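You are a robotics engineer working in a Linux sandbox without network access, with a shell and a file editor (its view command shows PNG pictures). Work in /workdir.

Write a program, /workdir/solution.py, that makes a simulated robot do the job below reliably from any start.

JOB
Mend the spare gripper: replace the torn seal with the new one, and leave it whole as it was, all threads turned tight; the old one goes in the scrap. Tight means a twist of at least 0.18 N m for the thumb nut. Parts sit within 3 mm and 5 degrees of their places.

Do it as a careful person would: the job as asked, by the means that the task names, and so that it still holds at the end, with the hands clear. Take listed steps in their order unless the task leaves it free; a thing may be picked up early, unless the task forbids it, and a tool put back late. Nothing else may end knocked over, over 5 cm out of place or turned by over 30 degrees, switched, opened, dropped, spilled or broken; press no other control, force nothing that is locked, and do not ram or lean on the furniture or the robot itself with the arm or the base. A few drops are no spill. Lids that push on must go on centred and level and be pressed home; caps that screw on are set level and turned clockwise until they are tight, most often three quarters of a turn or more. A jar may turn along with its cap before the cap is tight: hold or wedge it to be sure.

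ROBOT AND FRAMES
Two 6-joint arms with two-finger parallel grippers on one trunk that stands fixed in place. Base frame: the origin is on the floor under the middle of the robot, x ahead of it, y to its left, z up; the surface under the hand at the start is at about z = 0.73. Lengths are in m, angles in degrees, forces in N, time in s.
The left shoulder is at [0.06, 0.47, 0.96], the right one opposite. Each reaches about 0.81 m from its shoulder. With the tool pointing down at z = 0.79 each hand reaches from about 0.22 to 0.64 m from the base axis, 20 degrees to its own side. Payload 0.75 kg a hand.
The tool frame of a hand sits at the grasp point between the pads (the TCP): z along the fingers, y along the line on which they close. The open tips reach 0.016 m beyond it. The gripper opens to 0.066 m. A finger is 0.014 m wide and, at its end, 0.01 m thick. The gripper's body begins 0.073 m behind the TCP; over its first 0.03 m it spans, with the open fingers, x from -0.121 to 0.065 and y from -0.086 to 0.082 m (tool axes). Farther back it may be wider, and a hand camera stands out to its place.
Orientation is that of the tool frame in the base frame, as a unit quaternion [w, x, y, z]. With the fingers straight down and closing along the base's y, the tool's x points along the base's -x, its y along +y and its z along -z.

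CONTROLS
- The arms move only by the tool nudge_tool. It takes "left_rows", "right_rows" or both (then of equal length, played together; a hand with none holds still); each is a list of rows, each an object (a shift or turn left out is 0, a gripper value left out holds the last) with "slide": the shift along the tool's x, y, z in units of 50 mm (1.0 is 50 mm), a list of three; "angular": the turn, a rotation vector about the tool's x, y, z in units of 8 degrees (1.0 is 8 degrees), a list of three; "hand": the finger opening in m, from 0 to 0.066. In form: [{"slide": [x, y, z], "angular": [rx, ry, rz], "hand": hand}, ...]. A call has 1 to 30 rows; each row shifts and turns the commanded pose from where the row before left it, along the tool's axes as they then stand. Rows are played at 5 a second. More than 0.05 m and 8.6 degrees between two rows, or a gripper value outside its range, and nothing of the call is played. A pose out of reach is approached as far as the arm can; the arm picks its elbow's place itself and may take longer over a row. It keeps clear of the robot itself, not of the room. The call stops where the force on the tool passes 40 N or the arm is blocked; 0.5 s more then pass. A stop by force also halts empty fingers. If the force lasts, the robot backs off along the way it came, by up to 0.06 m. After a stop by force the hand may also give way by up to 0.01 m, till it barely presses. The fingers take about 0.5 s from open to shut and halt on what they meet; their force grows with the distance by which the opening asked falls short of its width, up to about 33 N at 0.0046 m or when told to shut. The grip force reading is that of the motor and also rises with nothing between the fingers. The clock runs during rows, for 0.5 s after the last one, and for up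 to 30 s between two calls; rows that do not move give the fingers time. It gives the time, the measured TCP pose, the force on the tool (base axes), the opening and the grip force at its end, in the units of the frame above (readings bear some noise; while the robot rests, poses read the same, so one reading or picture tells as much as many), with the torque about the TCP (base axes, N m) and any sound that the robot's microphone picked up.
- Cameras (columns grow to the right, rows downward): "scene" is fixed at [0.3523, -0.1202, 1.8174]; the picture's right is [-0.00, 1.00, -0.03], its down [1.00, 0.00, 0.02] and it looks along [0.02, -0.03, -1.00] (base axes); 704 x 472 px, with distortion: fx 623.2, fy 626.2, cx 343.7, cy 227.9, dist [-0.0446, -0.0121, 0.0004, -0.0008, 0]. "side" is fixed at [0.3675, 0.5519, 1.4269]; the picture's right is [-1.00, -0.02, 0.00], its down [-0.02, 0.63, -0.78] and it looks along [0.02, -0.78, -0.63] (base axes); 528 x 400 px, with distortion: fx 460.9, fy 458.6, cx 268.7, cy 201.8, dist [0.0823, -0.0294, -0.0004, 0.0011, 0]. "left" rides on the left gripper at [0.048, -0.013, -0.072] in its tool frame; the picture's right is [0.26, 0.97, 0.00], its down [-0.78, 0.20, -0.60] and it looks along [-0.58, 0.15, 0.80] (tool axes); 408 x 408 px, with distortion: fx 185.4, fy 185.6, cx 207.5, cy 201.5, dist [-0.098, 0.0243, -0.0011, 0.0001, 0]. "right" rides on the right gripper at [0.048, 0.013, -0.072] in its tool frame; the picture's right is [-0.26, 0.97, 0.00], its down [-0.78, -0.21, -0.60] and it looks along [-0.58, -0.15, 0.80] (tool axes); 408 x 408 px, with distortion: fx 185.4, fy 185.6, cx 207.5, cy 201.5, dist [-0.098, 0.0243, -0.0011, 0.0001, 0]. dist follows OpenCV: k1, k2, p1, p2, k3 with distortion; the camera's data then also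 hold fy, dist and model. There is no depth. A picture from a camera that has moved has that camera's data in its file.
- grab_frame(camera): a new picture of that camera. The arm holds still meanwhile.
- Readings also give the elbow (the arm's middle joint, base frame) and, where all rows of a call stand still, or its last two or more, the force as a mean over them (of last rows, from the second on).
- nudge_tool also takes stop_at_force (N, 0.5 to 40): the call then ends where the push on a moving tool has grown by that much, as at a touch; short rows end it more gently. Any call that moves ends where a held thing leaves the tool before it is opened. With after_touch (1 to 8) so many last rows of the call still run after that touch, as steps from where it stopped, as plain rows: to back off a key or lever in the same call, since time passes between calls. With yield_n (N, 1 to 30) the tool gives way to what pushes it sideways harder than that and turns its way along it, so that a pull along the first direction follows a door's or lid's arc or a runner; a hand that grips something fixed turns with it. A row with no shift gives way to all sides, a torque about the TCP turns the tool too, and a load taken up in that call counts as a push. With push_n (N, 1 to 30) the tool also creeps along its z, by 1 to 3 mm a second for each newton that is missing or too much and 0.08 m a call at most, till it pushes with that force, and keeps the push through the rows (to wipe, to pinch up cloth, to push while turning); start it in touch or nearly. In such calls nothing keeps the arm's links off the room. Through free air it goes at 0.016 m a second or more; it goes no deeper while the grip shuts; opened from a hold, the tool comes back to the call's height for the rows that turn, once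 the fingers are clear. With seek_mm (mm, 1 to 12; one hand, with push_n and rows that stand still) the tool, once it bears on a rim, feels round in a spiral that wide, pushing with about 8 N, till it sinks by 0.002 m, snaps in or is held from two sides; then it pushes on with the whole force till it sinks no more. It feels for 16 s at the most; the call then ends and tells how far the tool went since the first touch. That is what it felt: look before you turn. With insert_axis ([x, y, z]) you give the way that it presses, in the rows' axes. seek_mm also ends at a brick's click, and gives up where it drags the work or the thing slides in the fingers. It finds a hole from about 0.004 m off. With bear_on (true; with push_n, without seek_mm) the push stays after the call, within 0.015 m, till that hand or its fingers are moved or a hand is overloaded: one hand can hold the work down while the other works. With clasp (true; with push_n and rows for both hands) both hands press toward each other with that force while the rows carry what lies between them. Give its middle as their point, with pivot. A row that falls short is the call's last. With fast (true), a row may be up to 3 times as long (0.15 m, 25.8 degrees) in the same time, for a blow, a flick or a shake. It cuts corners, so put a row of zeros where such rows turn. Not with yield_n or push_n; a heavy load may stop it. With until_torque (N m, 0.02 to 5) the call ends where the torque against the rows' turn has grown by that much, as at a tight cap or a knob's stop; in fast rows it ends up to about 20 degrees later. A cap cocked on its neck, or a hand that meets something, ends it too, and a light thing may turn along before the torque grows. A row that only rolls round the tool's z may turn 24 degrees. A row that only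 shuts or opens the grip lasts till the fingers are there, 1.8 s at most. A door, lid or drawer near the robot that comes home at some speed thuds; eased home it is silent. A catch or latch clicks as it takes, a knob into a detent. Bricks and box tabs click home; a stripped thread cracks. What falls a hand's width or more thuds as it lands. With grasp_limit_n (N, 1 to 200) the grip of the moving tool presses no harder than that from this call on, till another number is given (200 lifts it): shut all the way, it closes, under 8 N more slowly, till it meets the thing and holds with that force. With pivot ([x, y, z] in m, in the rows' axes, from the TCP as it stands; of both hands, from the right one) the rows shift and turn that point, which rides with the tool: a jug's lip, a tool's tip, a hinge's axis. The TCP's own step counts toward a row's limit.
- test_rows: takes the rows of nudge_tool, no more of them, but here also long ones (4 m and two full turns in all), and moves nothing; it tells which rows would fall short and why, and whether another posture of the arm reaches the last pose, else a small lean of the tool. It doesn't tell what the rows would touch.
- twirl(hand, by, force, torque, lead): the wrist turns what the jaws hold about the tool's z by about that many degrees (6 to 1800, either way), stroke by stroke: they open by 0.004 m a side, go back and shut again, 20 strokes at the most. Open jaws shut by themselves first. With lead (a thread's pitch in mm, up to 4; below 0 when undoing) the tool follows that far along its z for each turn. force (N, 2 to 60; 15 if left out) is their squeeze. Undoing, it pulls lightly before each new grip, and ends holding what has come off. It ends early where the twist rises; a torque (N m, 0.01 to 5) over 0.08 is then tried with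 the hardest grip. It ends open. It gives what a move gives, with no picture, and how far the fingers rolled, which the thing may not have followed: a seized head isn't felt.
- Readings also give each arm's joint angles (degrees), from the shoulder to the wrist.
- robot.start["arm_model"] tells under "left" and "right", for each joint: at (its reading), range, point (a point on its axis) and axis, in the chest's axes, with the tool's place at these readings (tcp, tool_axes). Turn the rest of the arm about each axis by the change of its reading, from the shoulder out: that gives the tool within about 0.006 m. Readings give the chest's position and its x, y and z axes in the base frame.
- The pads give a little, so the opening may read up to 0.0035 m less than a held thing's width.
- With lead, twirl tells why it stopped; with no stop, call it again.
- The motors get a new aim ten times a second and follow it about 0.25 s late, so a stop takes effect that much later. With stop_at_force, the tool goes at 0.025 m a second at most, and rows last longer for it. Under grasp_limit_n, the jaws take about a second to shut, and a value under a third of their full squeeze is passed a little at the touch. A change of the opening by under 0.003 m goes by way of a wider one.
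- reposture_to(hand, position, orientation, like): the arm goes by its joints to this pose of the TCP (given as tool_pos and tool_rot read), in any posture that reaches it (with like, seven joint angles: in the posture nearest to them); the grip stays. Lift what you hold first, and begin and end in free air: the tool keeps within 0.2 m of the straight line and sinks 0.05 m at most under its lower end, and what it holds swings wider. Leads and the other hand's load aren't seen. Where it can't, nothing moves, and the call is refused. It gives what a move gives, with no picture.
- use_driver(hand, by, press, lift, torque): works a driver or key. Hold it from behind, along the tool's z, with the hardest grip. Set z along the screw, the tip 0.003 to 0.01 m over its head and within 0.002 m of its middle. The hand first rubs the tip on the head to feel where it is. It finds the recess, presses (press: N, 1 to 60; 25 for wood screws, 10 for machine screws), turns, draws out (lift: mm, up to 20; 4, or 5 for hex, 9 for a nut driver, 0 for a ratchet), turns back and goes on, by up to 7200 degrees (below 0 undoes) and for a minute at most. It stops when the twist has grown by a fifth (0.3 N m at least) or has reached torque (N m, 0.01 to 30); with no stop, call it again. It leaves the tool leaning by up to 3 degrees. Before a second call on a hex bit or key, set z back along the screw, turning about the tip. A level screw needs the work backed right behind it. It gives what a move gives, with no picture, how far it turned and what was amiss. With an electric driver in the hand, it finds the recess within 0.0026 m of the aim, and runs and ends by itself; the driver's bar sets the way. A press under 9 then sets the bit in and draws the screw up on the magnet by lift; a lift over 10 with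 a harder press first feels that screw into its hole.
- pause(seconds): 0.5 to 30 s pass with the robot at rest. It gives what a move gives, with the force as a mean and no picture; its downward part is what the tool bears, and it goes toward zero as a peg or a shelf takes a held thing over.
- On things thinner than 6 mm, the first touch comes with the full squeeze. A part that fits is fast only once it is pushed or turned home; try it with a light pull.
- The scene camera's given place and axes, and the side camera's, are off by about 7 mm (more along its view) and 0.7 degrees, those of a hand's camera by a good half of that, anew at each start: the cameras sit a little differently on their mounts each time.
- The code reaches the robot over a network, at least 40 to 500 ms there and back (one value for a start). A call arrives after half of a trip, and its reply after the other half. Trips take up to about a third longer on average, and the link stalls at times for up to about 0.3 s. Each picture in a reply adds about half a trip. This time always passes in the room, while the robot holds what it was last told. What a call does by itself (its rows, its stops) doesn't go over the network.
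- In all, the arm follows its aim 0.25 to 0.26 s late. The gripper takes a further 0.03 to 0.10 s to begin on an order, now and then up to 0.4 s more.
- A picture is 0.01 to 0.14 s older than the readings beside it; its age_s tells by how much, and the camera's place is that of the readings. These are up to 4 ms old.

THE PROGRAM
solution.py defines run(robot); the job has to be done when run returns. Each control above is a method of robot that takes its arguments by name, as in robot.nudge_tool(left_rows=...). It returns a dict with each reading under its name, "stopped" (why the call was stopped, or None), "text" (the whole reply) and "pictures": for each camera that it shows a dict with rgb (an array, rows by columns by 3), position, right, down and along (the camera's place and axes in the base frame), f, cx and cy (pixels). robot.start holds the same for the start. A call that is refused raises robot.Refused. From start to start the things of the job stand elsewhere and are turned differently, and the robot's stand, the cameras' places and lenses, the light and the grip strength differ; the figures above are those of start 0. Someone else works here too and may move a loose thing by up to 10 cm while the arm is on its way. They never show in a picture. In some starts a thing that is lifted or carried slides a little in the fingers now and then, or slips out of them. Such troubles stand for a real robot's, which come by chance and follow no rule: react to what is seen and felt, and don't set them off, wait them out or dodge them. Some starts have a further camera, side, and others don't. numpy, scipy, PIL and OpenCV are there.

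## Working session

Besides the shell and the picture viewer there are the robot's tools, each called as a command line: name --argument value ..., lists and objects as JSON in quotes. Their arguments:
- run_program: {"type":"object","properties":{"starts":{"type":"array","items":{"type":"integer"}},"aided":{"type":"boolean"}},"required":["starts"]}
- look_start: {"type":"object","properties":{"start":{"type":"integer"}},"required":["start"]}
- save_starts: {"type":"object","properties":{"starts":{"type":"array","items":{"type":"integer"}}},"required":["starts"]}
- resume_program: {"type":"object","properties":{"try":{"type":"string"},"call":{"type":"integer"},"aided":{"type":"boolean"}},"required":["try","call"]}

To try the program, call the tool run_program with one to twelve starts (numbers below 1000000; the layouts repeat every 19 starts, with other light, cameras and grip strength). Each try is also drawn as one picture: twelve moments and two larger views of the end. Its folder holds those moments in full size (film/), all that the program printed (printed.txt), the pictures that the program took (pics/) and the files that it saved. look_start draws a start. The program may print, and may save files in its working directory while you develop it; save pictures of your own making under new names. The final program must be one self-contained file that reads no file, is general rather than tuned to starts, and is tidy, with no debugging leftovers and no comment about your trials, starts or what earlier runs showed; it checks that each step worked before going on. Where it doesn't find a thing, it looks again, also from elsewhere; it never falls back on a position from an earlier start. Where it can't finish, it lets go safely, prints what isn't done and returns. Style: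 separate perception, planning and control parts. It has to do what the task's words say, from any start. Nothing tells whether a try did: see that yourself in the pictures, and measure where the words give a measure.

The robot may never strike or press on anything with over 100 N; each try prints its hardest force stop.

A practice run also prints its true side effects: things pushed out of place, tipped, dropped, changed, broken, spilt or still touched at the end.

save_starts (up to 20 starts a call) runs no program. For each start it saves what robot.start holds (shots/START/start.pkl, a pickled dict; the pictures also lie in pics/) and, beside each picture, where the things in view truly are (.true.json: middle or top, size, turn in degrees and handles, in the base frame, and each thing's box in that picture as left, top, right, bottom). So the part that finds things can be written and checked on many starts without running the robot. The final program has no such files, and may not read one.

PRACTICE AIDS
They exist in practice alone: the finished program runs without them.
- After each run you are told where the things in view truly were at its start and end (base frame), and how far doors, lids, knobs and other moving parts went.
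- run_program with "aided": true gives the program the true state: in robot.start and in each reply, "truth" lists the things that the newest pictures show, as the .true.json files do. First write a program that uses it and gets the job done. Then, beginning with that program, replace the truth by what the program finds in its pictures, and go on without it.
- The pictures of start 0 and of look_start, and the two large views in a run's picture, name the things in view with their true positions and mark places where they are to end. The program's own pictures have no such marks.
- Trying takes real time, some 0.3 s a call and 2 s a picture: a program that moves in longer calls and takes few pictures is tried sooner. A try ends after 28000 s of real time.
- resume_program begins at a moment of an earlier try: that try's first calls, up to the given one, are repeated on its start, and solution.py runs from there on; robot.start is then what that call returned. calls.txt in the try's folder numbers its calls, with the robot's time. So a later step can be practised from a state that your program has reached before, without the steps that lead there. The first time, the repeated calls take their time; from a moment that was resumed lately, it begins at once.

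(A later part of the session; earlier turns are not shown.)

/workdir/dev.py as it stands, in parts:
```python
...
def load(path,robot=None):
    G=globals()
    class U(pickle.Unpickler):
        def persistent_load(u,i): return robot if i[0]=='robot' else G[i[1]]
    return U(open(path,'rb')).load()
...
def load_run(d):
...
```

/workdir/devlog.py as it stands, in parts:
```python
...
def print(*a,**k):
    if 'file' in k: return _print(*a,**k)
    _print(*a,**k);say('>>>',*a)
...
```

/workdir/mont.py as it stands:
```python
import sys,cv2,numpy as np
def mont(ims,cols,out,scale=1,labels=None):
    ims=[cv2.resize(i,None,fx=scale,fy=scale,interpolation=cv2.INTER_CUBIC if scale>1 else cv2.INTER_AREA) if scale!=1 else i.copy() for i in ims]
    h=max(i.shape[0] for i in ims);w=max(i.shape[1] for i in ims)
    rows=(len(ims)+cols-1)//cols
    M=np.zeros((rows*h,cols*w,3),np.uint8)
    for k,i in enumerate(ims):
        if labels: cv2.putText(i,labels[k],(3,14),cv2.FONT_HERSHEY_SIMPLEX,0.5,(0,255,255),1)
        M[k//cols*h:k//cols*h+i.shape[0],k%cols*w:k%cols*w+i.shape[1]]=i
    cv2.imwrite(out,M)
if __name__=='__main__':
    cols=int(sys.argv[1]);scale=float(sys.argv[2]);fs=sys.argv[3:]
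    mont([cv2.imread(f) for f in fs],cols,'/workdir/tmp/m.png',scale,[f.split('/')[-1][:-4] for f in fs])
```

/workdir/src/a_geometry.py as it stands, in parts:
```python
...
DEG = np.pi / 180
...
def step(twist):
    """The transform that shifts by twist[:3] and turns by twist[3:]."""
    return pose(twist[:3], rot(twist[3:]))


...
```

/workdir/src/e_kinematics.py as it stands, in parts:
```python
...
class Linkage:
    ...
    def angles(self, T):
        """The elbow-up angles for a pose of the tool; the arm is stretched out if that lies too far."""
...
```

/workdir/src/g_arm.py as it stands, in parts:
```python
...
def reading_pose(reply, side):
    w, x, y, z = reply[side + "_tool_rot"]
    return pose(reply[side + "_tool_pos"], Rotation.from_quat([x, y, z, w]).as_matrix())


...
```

```bash
cd /workdir && cat > t9.py <<'EOF'
from dev import *
d=sys.argv[1];a,b=int(sys.argv[2]),int(sys.argv[3])
log=load_run(d);job=load(sorted(glob.glob(d+'/ck_*.pkl'))[-1])[1];arm=[x for x in job.arms if x.side=='right'][0];LK=arm.linkage
cmd=reading_pose(log[0][2],'right');n=0;prev=None
for name,kw,r in log[1:]:
    if name in('nudge_tool','grab_frame'): n+=1
    if name!='nudge_tool' or 'right_rows' not in kw: continue
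    qs=[]
    for row in kw['right_rows']:
        cmd=cmd@step(np.r_[np.array(row['slide'])*.05,np.array(row['angular'])*8*DEG]);qs.append(LK.angles(cmd))
    q=LK.angles(reading_pose(r,'right'))
    if r['stopped']: cmd=reading_pose(r,'right')
    if a<=n<=b: print(n,len(qs),'q',np.round(q/DEG,1),'moved',(q-prev)/DEG,'push',(qs[max(-2,-len(qs))]-q)/DEG,'rest',(qs[-1]-q)/DEG)
    prev=q
print(arm.friction.state.T/DEG)
EOF
python3 t9.py runs/016_start7 155 206; cd runs/016_start7/pics; python3 /workdir/mont.py 4 1 008_right.png 009_right.png 023_right.png 027_right.png
```

```text
155 30 q [-7.5 62.  59.7  4.9 55.9 96.6] moved [-55.25  24.47 -22.13   1.48  -2.   -40.7 ] push [-0.54 -0.9   0.94 -0.82 -0.52  0.68] rest [-0.54 -0.34  0.9  -0.82 -1.03  0.68]
156 4 q [-7.5 62.1 59.5  4.8 55.8 96.8] moved [ 0.02  0.14 -0.25 -0.1  -0.13  0.24] push [-0.56 -0.19  1.12 -0.72 -1.15  0.44] rest [-0.43 -0.9   1.41 -0.92 -1.01  0.63]
157 2 q [-7.3 62.2 59.4  4.5 55.9 97.2] moved [ 0.11  0.06 -0.13 -0.31  0.14  0.38] push [-0.55 -0.96  1.55 -0.61 -1.15  0.25] rest [-0.55 -0.96  1.55 -0.61 -1.15  0.25]
158 10 q [-7.1 58.8 58.   5.6 61.4 97.3] moved [ 0.27 -3.42 -1.36  1.04  5.41  0.04] push [-0.49 -2.41  1.03 -0.96 -0.53  0.39] rest [-0.36 -1.7   1.32 -0.79 -0.67  0.32]
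160 8 q [-6.9 57.9 58.7  4.4 60.9 98. ] moved [ 0.19 -0.83  0.71 -1.21 -0.48  0.74] push [-0.48 -2.51  1.92 -0.65 -1.07  0.71] rest [-0.34 -1.77  1.65 -0.45 -0.94  0.52]
162 8 q [-6.8 60.  58.8  4.7 58.1 98.1] moved [ 0.07  2.02  0.04  0.37 -2.8   0.13] push [-0.58 -0.97  2.25 -1.12 -1.15  0.66] rest [-0.44 -1.72  1.96 -0.91 -1.01  0.47]
163 4 q [-6.8 59.9 59.4  4.4 57.8 98.3] moved [ 0.04 -0.06  0.66 -0.36 -0.28  0.19] push [-0.66 -2.45  1.79 -0.85 -0.93  0.45] rest [-0.52 -1.71  1.5  -0.64 -0.79  0.29]
164 4 q [-6.9 60.  59.3  4.4 57.9 98. ] moved [-0.11  0.05 -0.1   0.01  0.06 -0.36] push [-0.59 -1.82  1.96 -0.93 -1.05  0.46] rest [-0.45 -1.76  1.66 -0.72 -0.91  0.65]
165 4 q [-6.9 59.8 59.5  4.1 57.7 98.4] moved [ 0.03 -0.14  0.19 -0.29 -0.14  0.42] push [-0.66 -2.36  1.76 -0.71 -0.96  0.39] rest [-0.51 -1.61  1.47 -0.5  -0.82  0.23]
166 8 q [-6.9 61.7 59.4  4.2 56.1 98.2] moved [-0.02  1.92 -0.13  0.08 -1.63 -0.17] push [-0.68 -0.74  1.76 -0.87 -1.23  0.18] rest [-0.53 -1.48  1.47 -0.65 -1.08  0.34]
167 4 q [-6.9 61.9 59.   4.2 56.3 98.2] moved [ 0.    0.19 -0.38 -0.01  0.2   0.02] push [-0.68 -0.93  2.15 -0.86 -1.43  0.2 ] rest [-0.53 -1.67  1.85 -0.64 -1.28  0.32]
168 4 q [-7.  61.9 58.9  4.2 56.1 97.9] moved [-0.16 -0.02 -0.14  0.01 -0.15 -0.33] push [-0.52 -2.31  2.29 -0.87 -1.28  0.49] rest [-0.37 -1.65  1.99 -0.65 -1.13  0.65]
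169 2 q [-7.  61.9 58.8  4.2 56.2 97.9] moved [ 0.01  0.01 -0.03 -0.    0.03  0.01] push [-0.38 -1.65  2.03 -0.65 -1.16  0.63] rest [-0.38 -1.65  2.03 -0.65 -1.16  0.63]
170 17 q [ 11.1  23.4 111.3   4.2  41.5 100.2] moved [ 18.14 -38.5   52.46   0.04 -14.7    2.24] push [-0.1  -1.44  0.93 -0.93 -0.14  1.15] rest [-0.25 -0.69  0.64 -0.71  0.01  1.  ]
172 1 q [ 11.1  23.5 111.2   4.3  41.4 100.1] moved [-0.01  0.06 -0.09  0.1  -0.07 -0.08] push [-0.24 -0.97  0.74 -0.33 -0.22  0.52] rest [-0.24 -0.97  0.74 -0.33 -0.22  0.52]
173 17 q [ -7.3  63.5  55.2   4.   58.9 112.4] moved [-18.41  40.06 -56.    -0.36  17.46  12.29] push [-0.57 -0.54  1.65 -0.78 -1.59  0.76] rest [-0.42 -1.28  1.94 -0.57 -1.44  0.6 ]
174 2 q [ -7.3  63.5  55.1   4.1  58.8 112.5] moved [ 0.03 -0.03 -0.06  0.16 -0.1   0.11] push [-0.45 -1.25  2.   -0.72 -1.35  0.5 ] rest [-0.45 -1.25  2.   -0.72 -1.35  0.5 ]
175 9 q [ -7.   60.8  54.4   4.5  62.9 112.7] moved [ 0.29 -2.67 -0.73  0.33  4.14  0.23] push [-0.65 -2.54  0.92 -0.64 -0.56  0.23] rest [-0.57 -1.79  1.22 -0.57 -0.71  0.21]
177 23 q [ 8.5 21.5 89.8  3.8 65.1  8.2] moved [  15.52  -39.34   35.4    -0.63    2.15 -104.51] push [ 0.16 -1.44  0.96 -0.64  0.01  0.89] rest [ 0.01 -0.7   0.68 -0.42 -0.13  1.04]
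179 15 q [ -7.3  59.6  55.5   3.9  62.3 -67.6] moved [-15.84  38.07 -34.33   0.07  -2.76 -75.83] push [-0.47 -0.54  1.3  -0.84 -0.55  0.36] rest [-0.32 -1.28  1.58 -0.62 -0.69  0.51]
181 8 q [ -7.2  62.5  55.    3.9  59.9 -67.5] moved [ 0.07  2.97 -0.46  0.   -2.43  0.18] push [-0.54 -0.95  1.78 -0.87 -0.88  0.55] rest [-0.39 -1.69  1.5  -0.65 -0.74  0.4 ]
182 4 q [ -7.1  62.5  53.8   3.5  61.1 -67.5] moved [ 0.09 -0.   -1.21 -0.41  1.25 -0.  ] push [-0.39 -1.62  1.98 -0.91 -1.14  0.42] rest [-0.39 -1.62  1.98 -0.69 -1.29  0.42]
183 4 q [ -7.2  62.2  55.    3.9  60.  -67.6] moved [-0.03 -0.32  1.17  0.46 -1.13 -0.14] push [-0.66 -2.47  1.83 -0.48 -1.11  0.46] rest [-0.5  -1.73  1.54 -0.69 -0.97  0.54]
184 4 q [ -7.2  62.1  55.    3.9  59.9 -67.6] moved [-0.06 -0.06 -0.01 -0.02 -0.1   0.05] push [-0.66 -2.5   1.84 -0.88 -1.02  0.63] rest [-0.5  -1.76  1.55 -0.67 -0.87  0.48]
185 8 q [ -7.2  63.5  54.5   3.8  58.6 -67.3] moved [ 0.04  1.35 -0.47 -0.12 -1.28  0.29] push [-0.7  -0.44  2.18 -0.76 -1.54  0.36] rest [-0.54 -1.18  1.89 -0.55 -1.39  0.21]
186 4 q [ -7.2  64.1  54.2   3.7  58.5 -67.5] moved [ 0.01  0.58 -0.34 -0.07 -0.14 -0.23] push [-0.71 -1.02  2.52 -0.69 -1.4   0.29] rest [-0.55 -1.76  2.22 -0.48 -1.25  0.44]
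187 4 q [ -7.2  64.1  54.2   3.7  58.4 -67.4] moved [-0.01  0.04  0.04  0.   -0.09  0.08] push [-0.69 -2.25  2.48 -0.69 -1.31  0.37] rest [-0.54 -1.8   2.19 -0.49 -1.16  0.36]
188 2 q [ -7.2  64.   54.3   3.7  58.3 -67.5] moved [ 0.03 -0.07  0.13  0.   -0.06 -0.08] push [-0.56 -1.74  2.05 -0.49 -1.1   0.43] rest [-0.56 -1.74  2.05 -0.49 -1.1   0.43]
189 18 q [ 11.1  22.6 112.2   3.8  41.6 -79.8] moved [ 18.31 -41.42  57.87   0.07 -16.78 -12.25] push [-0.09 -1.49  0.91 -0.72 -0.47  1.  ] rest [-0.25 -0.75  0.62 -0.56 -0.32  1.15]
191 1 q [ 11.1  22.6 112.2   3.9  41.3 -80.2] moved [-0.07 -0.02 -0.01  0.08 -0.22 -0.46] push [-0.24 -0.99  0.64 -0.47 -0.15  0.89] rest [-0.24 -0.99  0.64 -0.47 -0.15  0.89]
192 17 q [ -7.3  63.8  54.9   3.7  58.6 -67.1] moved [-18.39  41.15 -57.32  -0.16  17.31  13.08] push [-0.56 -0.86  1.83 -0.69 -1.34  0.31] rest [-0.4  -1.61  2.12 -0.48 -1.19  0.16]
193 2 q [ -7.3  63.7  54.9   3.9  58.6 -67.5] moved [-0.02 -0.03  0.04  0.2  -0.03 -0.38] push [-0.38 -1.58  2.08 -0.67 -1.16  0.53] rest [-0.38 -1.58  2.08 -0.67 -1.16  0.53]
194 9 q [ -7.3  61.4  53.4   4.2  62.9 -67.5] moved [ 0.04 -2.33 -1.56  0.28  4.32  0.01] push [-0.41 -2.98  1.81 -0.72 -0.9   0.44] rest [-0.36 -2.23  2.1  -0.68 -1.05  0.43]
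196 15 q [ 8.5 20.5 91.1  3.7 64.6  8.2] moved [ 15.81 -40.95  37.76  -0.53   1.64  75.7 ] push [ 0.13 -1.31  0.78 -0.65  0.09  1.17] rest [-0.03 -0.56  0.5  -0.44 -0.06  1.02]
198 15 q [ -7.6  60.4  53.7   4.   63.3 -67.4] moved [-16.15  39.95 -37.38   0.29  -1.31 -75.59] push [-0.45 -0.94  1.78 -0.93 -1.05  0.56] rest [-0.29 -1.69  2.06 -0.72 -1.2   0.71]
200 8 q [ -7.6  62.1  54.2   4.1  60.6 -67.2] moved [-0.    1.67  0.44  0.09 -2.69  0.16] push [-0.51 -0.81  2.45 -1.01 -1.57  0.64] rest [-0.34 -1.55  2.17 -0.8  -1.43  0.5 ]
201 4 q [ -7.6  62.4  54.2   4.   60.5 -67.3] moved [ 0.    0.34 -0.02 -0.05 -0.07 -0.09] push [-0.55 -1.07  2.48 -0.97 -1.53  0.73] rest [-0.38 -1.81  2.19 -0.76 -1.38  0.58]
202 4 q [ -7.6  62.3  54.1   3.7  60.4 -67.1] moved [ 0.06 -0.06 -0.02 -0.32 -0.13  0.21] push [-0.63 -2.64  2.5  -0.65 -1.41  0.53] rest [-0.46 -1.91  2.21 -0.44 -1.25  0.37]
203 4 q [ -7.7  62.3  54.5   3.8  59.9 -67.5] moved [-0.14 -0.01  0.37  0.11 -0.44 -0.37] push [-0.53 -2.64  2.14 -0.76 -0.97  0.58] rest [-0.36 -1.9   1.84 -0.55 -0.82  0.73]
204 8 q [ -7.7  63.3  54.8   4.   58.  -67.5] moved [-0.02  0.94  0.34  0.15 -1.95 -0.03] push [-0.36 -0.16  1.66 -0.91 -0.82  0.92] rest [-0.34 -0.91  1.37 -0.7  -0.67  0.78]
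205 4 q [ -7.7  63.4  54.6   3.9  58.4 -67.3] moved [ 0.03  0.09 -0.22 -0.07  0.37  0.19] push [-0.32 -0.25  1.88 -0.84 -1.2   0.74] rest [-0.38 -1.    1.59 -0.63 -1.04  0.6 ]
206 4 q [ -7.7  63.5  54.4   3.8  58.4 -67.5] moved [ 0.05  0.09 -0.19 -0.1   0.03 -0.15] push [-0.49 -0.35  2.07 -0.74 -1.23  0.89] rest [-0.43 -1.09  1.78 -0.53 -1.07  0.75]
[[ 0.01 -1.1   0.16  0.32 -0.08  0.43]
 [ 0.13  0.71  0.29  0.22  0.14  0.19]][ WARN:0@0.017] global loadsave.cpp:275 findDecoder imread_('008_right.png'): can't open/read file: check file path/integrity
[ WARN:0@0.017] global loadsave.cpp:275 findDecoder imread_('009_right.png'): can't open/read file: check file path/integrity
[ WARN:0@0.017] global loadsave.cpp:275 findDecoder imread_('023_right.png'): can't open/read file: check file path/integrity
[ WARN:0@0.017] global loadsave.cpp:275 findDecoder imread_('027_right.png'): can't open/read file: check file path/integrity
Traceback (most recent call last):
  File "/workdir/mont.py", line 13, in <module>
    mont([cv2.imread(f) for f in fs],cols,'/workdir/tmp/m.png',scale,[f.split('/')[-1][:-4] for f in fs])
    ~~~~^^^^^^^^^^^^^^^^^^^^^^^^^^^^^^^^^^^^^^^^^^^^^^^^^^^^^^^^^^^^^^^^^^^^^^^^^^^^^^^^^^^^^^^^^^^^^^^^^
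  File "/workdir/mont.py", line 3, in mont
    ims=[cv2.resize(i,None,fx=scale,fy=scale,interpolation=cv2.INTER_CUBIC if scale>1 else cv2.INTER_AREA) if scale!=1 else i.copy() for i in ims]
                                                                                                                            ^^^^^^
AttributeError: 'NoneType' object has no attribute 'copy'
```

View /workdir/tmp/m.png

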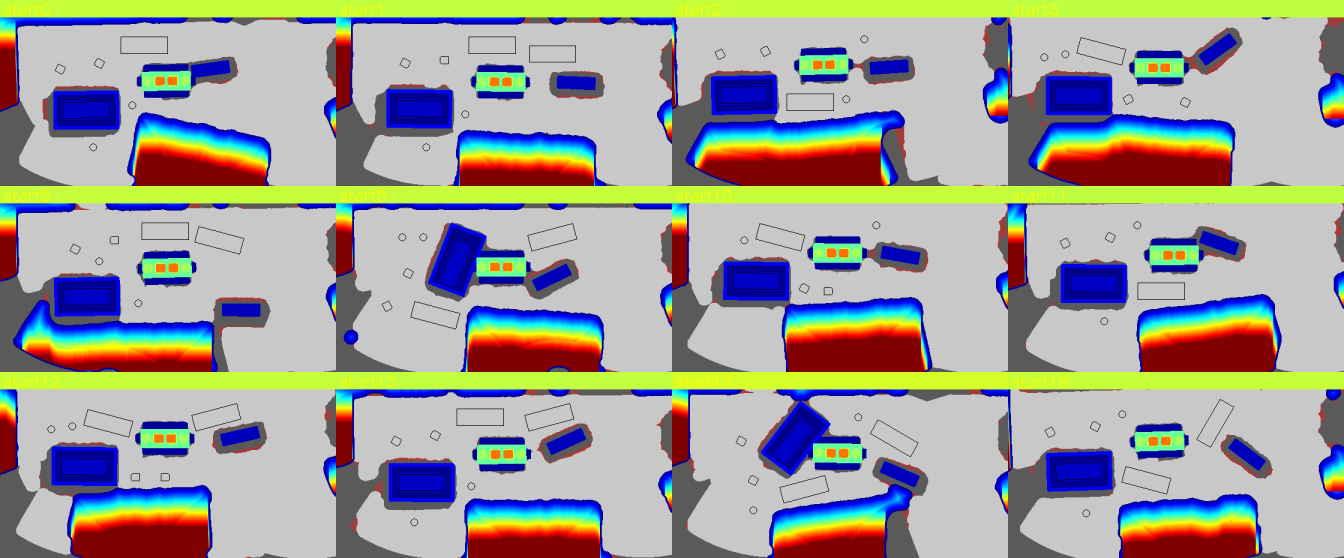

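```bash
cd /workdir; ls; wc -l src/*; cat build.sh
```

```text
__pycache__
build.sh
dev.py
devlog.py
ed.py
exp1.py
exp2.py
exp3.py
exp4.py
exp5.py
expbase.py
jfit.py
kin_dev.py
model_dev.py
mont.py
pics
runs
shots
solution.py
src
start0
t1.py
t2.py
t3.py
t4.py
t5.py
t6.py
t7.py
t8.py
t9.py
tmp
x_survey.py
   95 src/a_geometry.py
  399 src/b_vision.py
  163 src/c_models.py
   94 src/d_calibration.py
  140 src/d_world.py
  200 src/d_zeyes.py
   86 src/e_kinematics.py
  307 src/f_planning.py
  190 src/g_arm.py
  248 src/h_skills.py
  131 src/z_job.py
 2053 total
#!/bin/bash
# usage: build.sh main.py [...]  (dev)   |  build.sh final
cd /workdir
if [ "$1" = final ]; then cat src/[a-z]_*.py > solution.py; else cat src/[a-z]_*.py devlog.py "$@" > solution.py; fi
python3 -m py_compile solution.py
```

```bash
cd /workdir; cat src/a_geometry.py src/g_arm.py
```

```text
from functools import lru_cache

import cv2
import numpy as np
from scipy.spatial import ConvexHull
from scipy.spatial.transform import Rotation

MM = 1e-3
DEG = np.pi / 180


# ----------------------------------------------------------------------------
# Rigid transforms
# ----------------------------------------------------------------------------

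def pose(position=(0, 0, 0), rotation=None):
    T = np.eye(4)
    T[:3, 3] = position
    if rotation is not None:
        T[:3, :3] = rotation
    return T


def rot(vector):
    return cv2.Rodrigues(np.array(vector, float))[0]


def rotvec(R):
    return Rotation.from_matrix(R).as_rotvec()


def shift(x=0.0, y=0.0, z=0.0):
    return pose((x, y, z))


def turn(x=0.0, y=0.0, z=0.0):
    return pose(rotation=rot((x, y, z)))


def inv(T):
    return pose(-T[:3, :3].T @ T[:3, 3], T[:3, :3].T)


def apply(T, points):
    return np.asarray(points) @ T[:3, :3].T + T[:3, 3]


def step(twist):
    """The transform that shifts by twist[:3] and turns by twist[3:]."""
    return pose(twist[:3], rot(twist[3:]))


def gap(A, B):
    """The twist, in A's own axes, that leads from A to B."""
    D = inv(A) @ B
    return np.r_[D[:3, 3], rotvec(D[:3, :3])]


def skew(v):
    return np.array([[0, -v[2], v[1]], [v[2], 0, -v[0]], [-v[1], v[0], 0]])


def adjoint(T):
    """Maps a twist given in frame T to the frame that T is given in."""
    R = T[:3, :3]
    return np.block([[R, skew(T[:3, 3]) @ R], [np.zeros((3, 3)), R]])


def unit(v):
    v = np.asarray(v, float)
    return v / (np.linalg.norm(v, axis=-1, keepdims=True) + 1e-12)


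def wrap(angle, period=2 * np.pi):
    return (angle + period / 2) % period - period / 2


def yaw_of(T):
    return np.arctan2(T[1, 0] - T[0, 1], T[0, 0] + T[1, 1])


def tilt_of(T):
    return np.arccos(np.clip(T[2, 2], -1, 1))


def upright(position, yaw=0.0):
    return pose(position, rot((0, 0, yaw)))


def spread(shift_mm, turn_deg):
    """A diagonal pose covariance from standard deviations."""
    return np.diag(np.r_[np.broadcast_to(shift_mm, 3) * MM, np.broadcast_to(turn_deg, 3) * DEG] ** 2)


FLIP = turn(y=np.pi)


# ----------------------------------------------------------------------------
# Control: one arm
# ----------------------------------------------------------------------------

class Trouble(Exception):
    """A step did not work."""


class Slipped(Trouble):
    """The held thing has left the jaws."""


def reading_pose(reply, side):
    w, x, y, z = reply[side + "_tool_rot"]
    return pose(reply[side + "_tool_pos"], Rotation.from_quat([x, y, z, w]).as_matrix())


class Friction:
    """Learns how far each joint's command must lie from its reading: by its sag, and by its play either way."""

    DRIFT = np.array([0.03, 0.2, 0.12, 0.04, 0.05, 0.04]) * DEG

    def __init__(self):
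        self.state = np.array([[0, -0.45, 0, 0, 0, 0], [0.17, 0.8, 0.36, 0.18, 0.22, 0.2]]).T * DEG
        self.least, self.most = self.state[:, 1] * 0.5, self.state[:, 1] * 1.8
        self.covariance = np.array([np.diag([0.6 * play, 0.25 * play]) ** 2 for play in self.state[:, 1]])

    def lead(self, way):
        return self.state[:, 0] + way * self.state[:, 1]

    def learn(self, way, short, travel):
        """Takes in how far each joint fell short of its aim after a move in free air."""
        self.covariance[:, 0, 0] += self.DRIFT ** 2 * (0.15 + min(travel / (15 * DEG), 2))
        for k in np.flatnonzero(np.abs(way) == 1):
            slope, P = np.array([1, way[k]]), self.covariance[k]
            gain = P @ slope / (slope @ P @ slope + (0.05 * DEG) ** 2)
            self.state[k] += gain * np.clip(short[k], -self.state[k, 1], self.state[k, 1])
            self.covariance[k] = P - np.outer(gain, slope @ P)
        self.state[:, 1] = np.clip(self.state[:, 1], self.least, self.most)
        self.state[:, 0] = np.clip(self.state[:, 0], -1.2 * self.most, 1.2 * self.most)


class Arm:
    """Moves one hand to true poses in spite of its joints' offsets, sag and friction."""

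    def __init__(self, robot, side, linkage, calibration):
        self.robot, self.side, self.linkage, self.calibration = robot, side, linkage, calibration
        self.reply = robot.start
        self.command = reading_pose(self.reply, side)
        self.given_mount = inv(self.command) @ Picture(robot.start["pictures"][side]).reported
        self.mount = self.given_mount
        self.friction = Friction()
        self.held = None
        self.heard = ""
        self.sightings = 0

    @property
    def q(self):
        return self.linkage.angles(reading_pose(self.reply, self.side))

    @property
    def tool(self):
        return self.calibration.true_tool(self.side, self.q)

    @property
    def width(self):
        return self.reply[self.side + "_gripper_width"]

    @property
    def force(self):
        return np.array(self.reply[self.side + "_wrist_force"])

    @property
    def twist(self):
        """The torque that resists a clockwise roll."""
        return -self.command[:3, 2] @ self.reply[self.side + "_moment"]

    def angles_for(self, T):
        return self.calibration.angles_for(self.side, T)

    def look(self):
        return View(self, self.robot.grab_frame(camera=self.side)["pictures"][self.side])

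    def send(self, rows, **options):
        """Plays rows of (twist, opening); returns why the arm stopped early, if it did."""
        for first in range(0, len(rows), 30):
            batch, command = [], self.command
            for move, opening in rows[first:first + 30]:
                batch.append({"slide": (move[:3] / 0.05).tolist(), "angular": (move[3:] / (8 * DEG)).tolist()})
                if opening is not None:
                    batch[-1]["hand"] = float(opening)
                command = command @ step(move)
            self.reply = self.robot.nudge_tool(**{self.side + "_rows": batch}, **options)
            stopped = self.reply["stopped"]
            self.command = reading_pose(self.reply, self.side) if stopped else command
            self.heard += " " + str(self.reply.get("heard") or "")
            if self.held and (self.width < 6 * MM or "left the tool" in (stopped or "")):
                raise Slipped(f"the {self.held.thing.name} slipped out of the jaws")
            if stopped:
                return stopped
        return None

    def rows_to(self, aims, opening=None):
        """The rows that command these angles one after another."""
        rows, here = [], self.command
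        for q in aims:
            target = self.linkage.tool(q)
            whole = gap(here, target)
            parts = int(np.ceil(max(np.linalg.norm(whole[:3]) / 0.048, np.linalg.norm(whole[3:]) / (8.4 * DEG), 1e-6)))
            for remaining in range(parts, 0, -1):
                move = gap(here, target) / remaining
                rows.append((move, None if rows else opening))
                here = here @ step(move)
        return rows

    def follow(self, path, opening=None, free=True, **options):
        """Runs along a list of angles, leading each joint by its friction, and relaxes at the end."""
        start = here = self.q
        way, aims = np.zeros(6), []
        for q in path:
            way, here = np.clip(way + (q - here) / (0.05 * DEG), -1, 1), q
            aims.append(q + self.friction.lead(way))
        stopped = self.send(self.rows_to([*aims, aims[-1], aims[-1], here + self.friction.lead(0)], opening), **options)
        if free and not stopped:
            self.friction.learn(way, here - self.q, np.abs(here - start)[:3].max())
        return stopped

    def glide(self, *legs, **options):
        """Moves the tool along straight legs, each a pose and a pace per row, with eased corners and ends."""
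        track = [self.tool]
        for T, pace in legs:
            track += trace(track[-1], T, self.angles_for, pace)
        return self.follow(eased(np.array([self.q, *map(self.angles_for, track[1:])])), **options)

    def relax(self, opening=None):
        """Takes the push off the hand where it stands, and then sets the jaws."""
        rows = self.rows_to([self.q + self.friction.lead(0)])
        self.send(rows if opening is None else [*rows, (np.zeros(6), opening), (np.zeros(6), None)])

    def grip(self, opening):
        self.send([(np.zeros(6), opening), (np.zeros(6), None)])
        return self.width

    def roll(self, angle, rate=22 * DEG, **options):
        count = int(np.ceil(abs(angle) / rate))
        return self.send([(np.r_[np.zeros(5), angle / count], None)] * count, **options)

    def lever(self, point):
        """How a point of the tool moves, and the tool turns, with each joint."""
        return self.linkage.jacobian(self.q, apply(reading_pose(self.reply, self.side), point))

    def settle(self, T, point=(0, 0, 0), across=1.0 * MM, height=1.5 * MM, spin=1.0 * DEG, tries=3, free=True):
        """Brings a point of the tool to where it is with the tool at T, by the shoulder and the wrist if they can."""
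        for left in range(tries, -1, -1):
            now = self.tool
            miss = np.r_[apply(T, point) - apply(now, point), rotvec(T[:3, :3] @ now[:3, :3].T)]
            sideways, askew = np.linalg.norm(miss[:2]), np.linalg.norm(miss[3:5]) > 1.6 * DEG
            if sideways < across and abs(miss[2]) < height and abs(miss[5]) < spin and not askew:
                return True
            if not left:
                return False
            change = self.angles_for(T) - self.q
            if not askew and sideways < 3 * MM and abs(miss[2]) < 6 * MM:
                used = [True, True, abs(miss[2]) > 0.8 * height, abs(miss[5]) > 0.6 * spin]
                joints, axes = np.array([3, 4, 1, 5])[used], np.array([0, 1, 2, 5])[used]
                change = np.zeros(6)
                change[joints] = np.linalg.lstsq(self.lever(point)[np.ix_(axes, joints)], miss[axes], rcond=None)[0]
            if self.follow([self.q + change], free=free):
                return False

    def lifted(self, T, height):
        """The pose from which the shoulder alone lowers the tool by that height to T."""
        q = self.angles_for(T)
        q[1] += height / self.linkage.jacobian(q)[2, 1]
        return self.calibration.true_tool(self.side, q)

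    def sink(self, depth):
        """Lowers the tool by the shoulder alone, so that the other joints' friction cannot bend its way."""
        change = np.eye(6)[1] * -depth / self.lever(np.zeros(3))[2, 1]
        return self.follow([self.q + part * change for part in (0.25, 0.5, 0.75, 1)], free=False)

    def stir(self, depth, point, radius):
        """Bears down like sink while the wrist leads a point of the tool round a widening spiral and back."""
        lever = self.lever(point)
        down = np.eye(6)[1] * -depth / lever[2, 1]
        sideways = np.eye(6)[:, 3:5] @ np.linalg.inv(lever[:2, 3:5])
        spiral = [radius * np.sin(np.pi * part) * rot((0, 0, 6 * np.pi * part))[:2, 0] for part in np.linspace(0, 1, 22)]
        return self.follow([self.q + down + sideways @ offset for offset in spiral], free=False)
```

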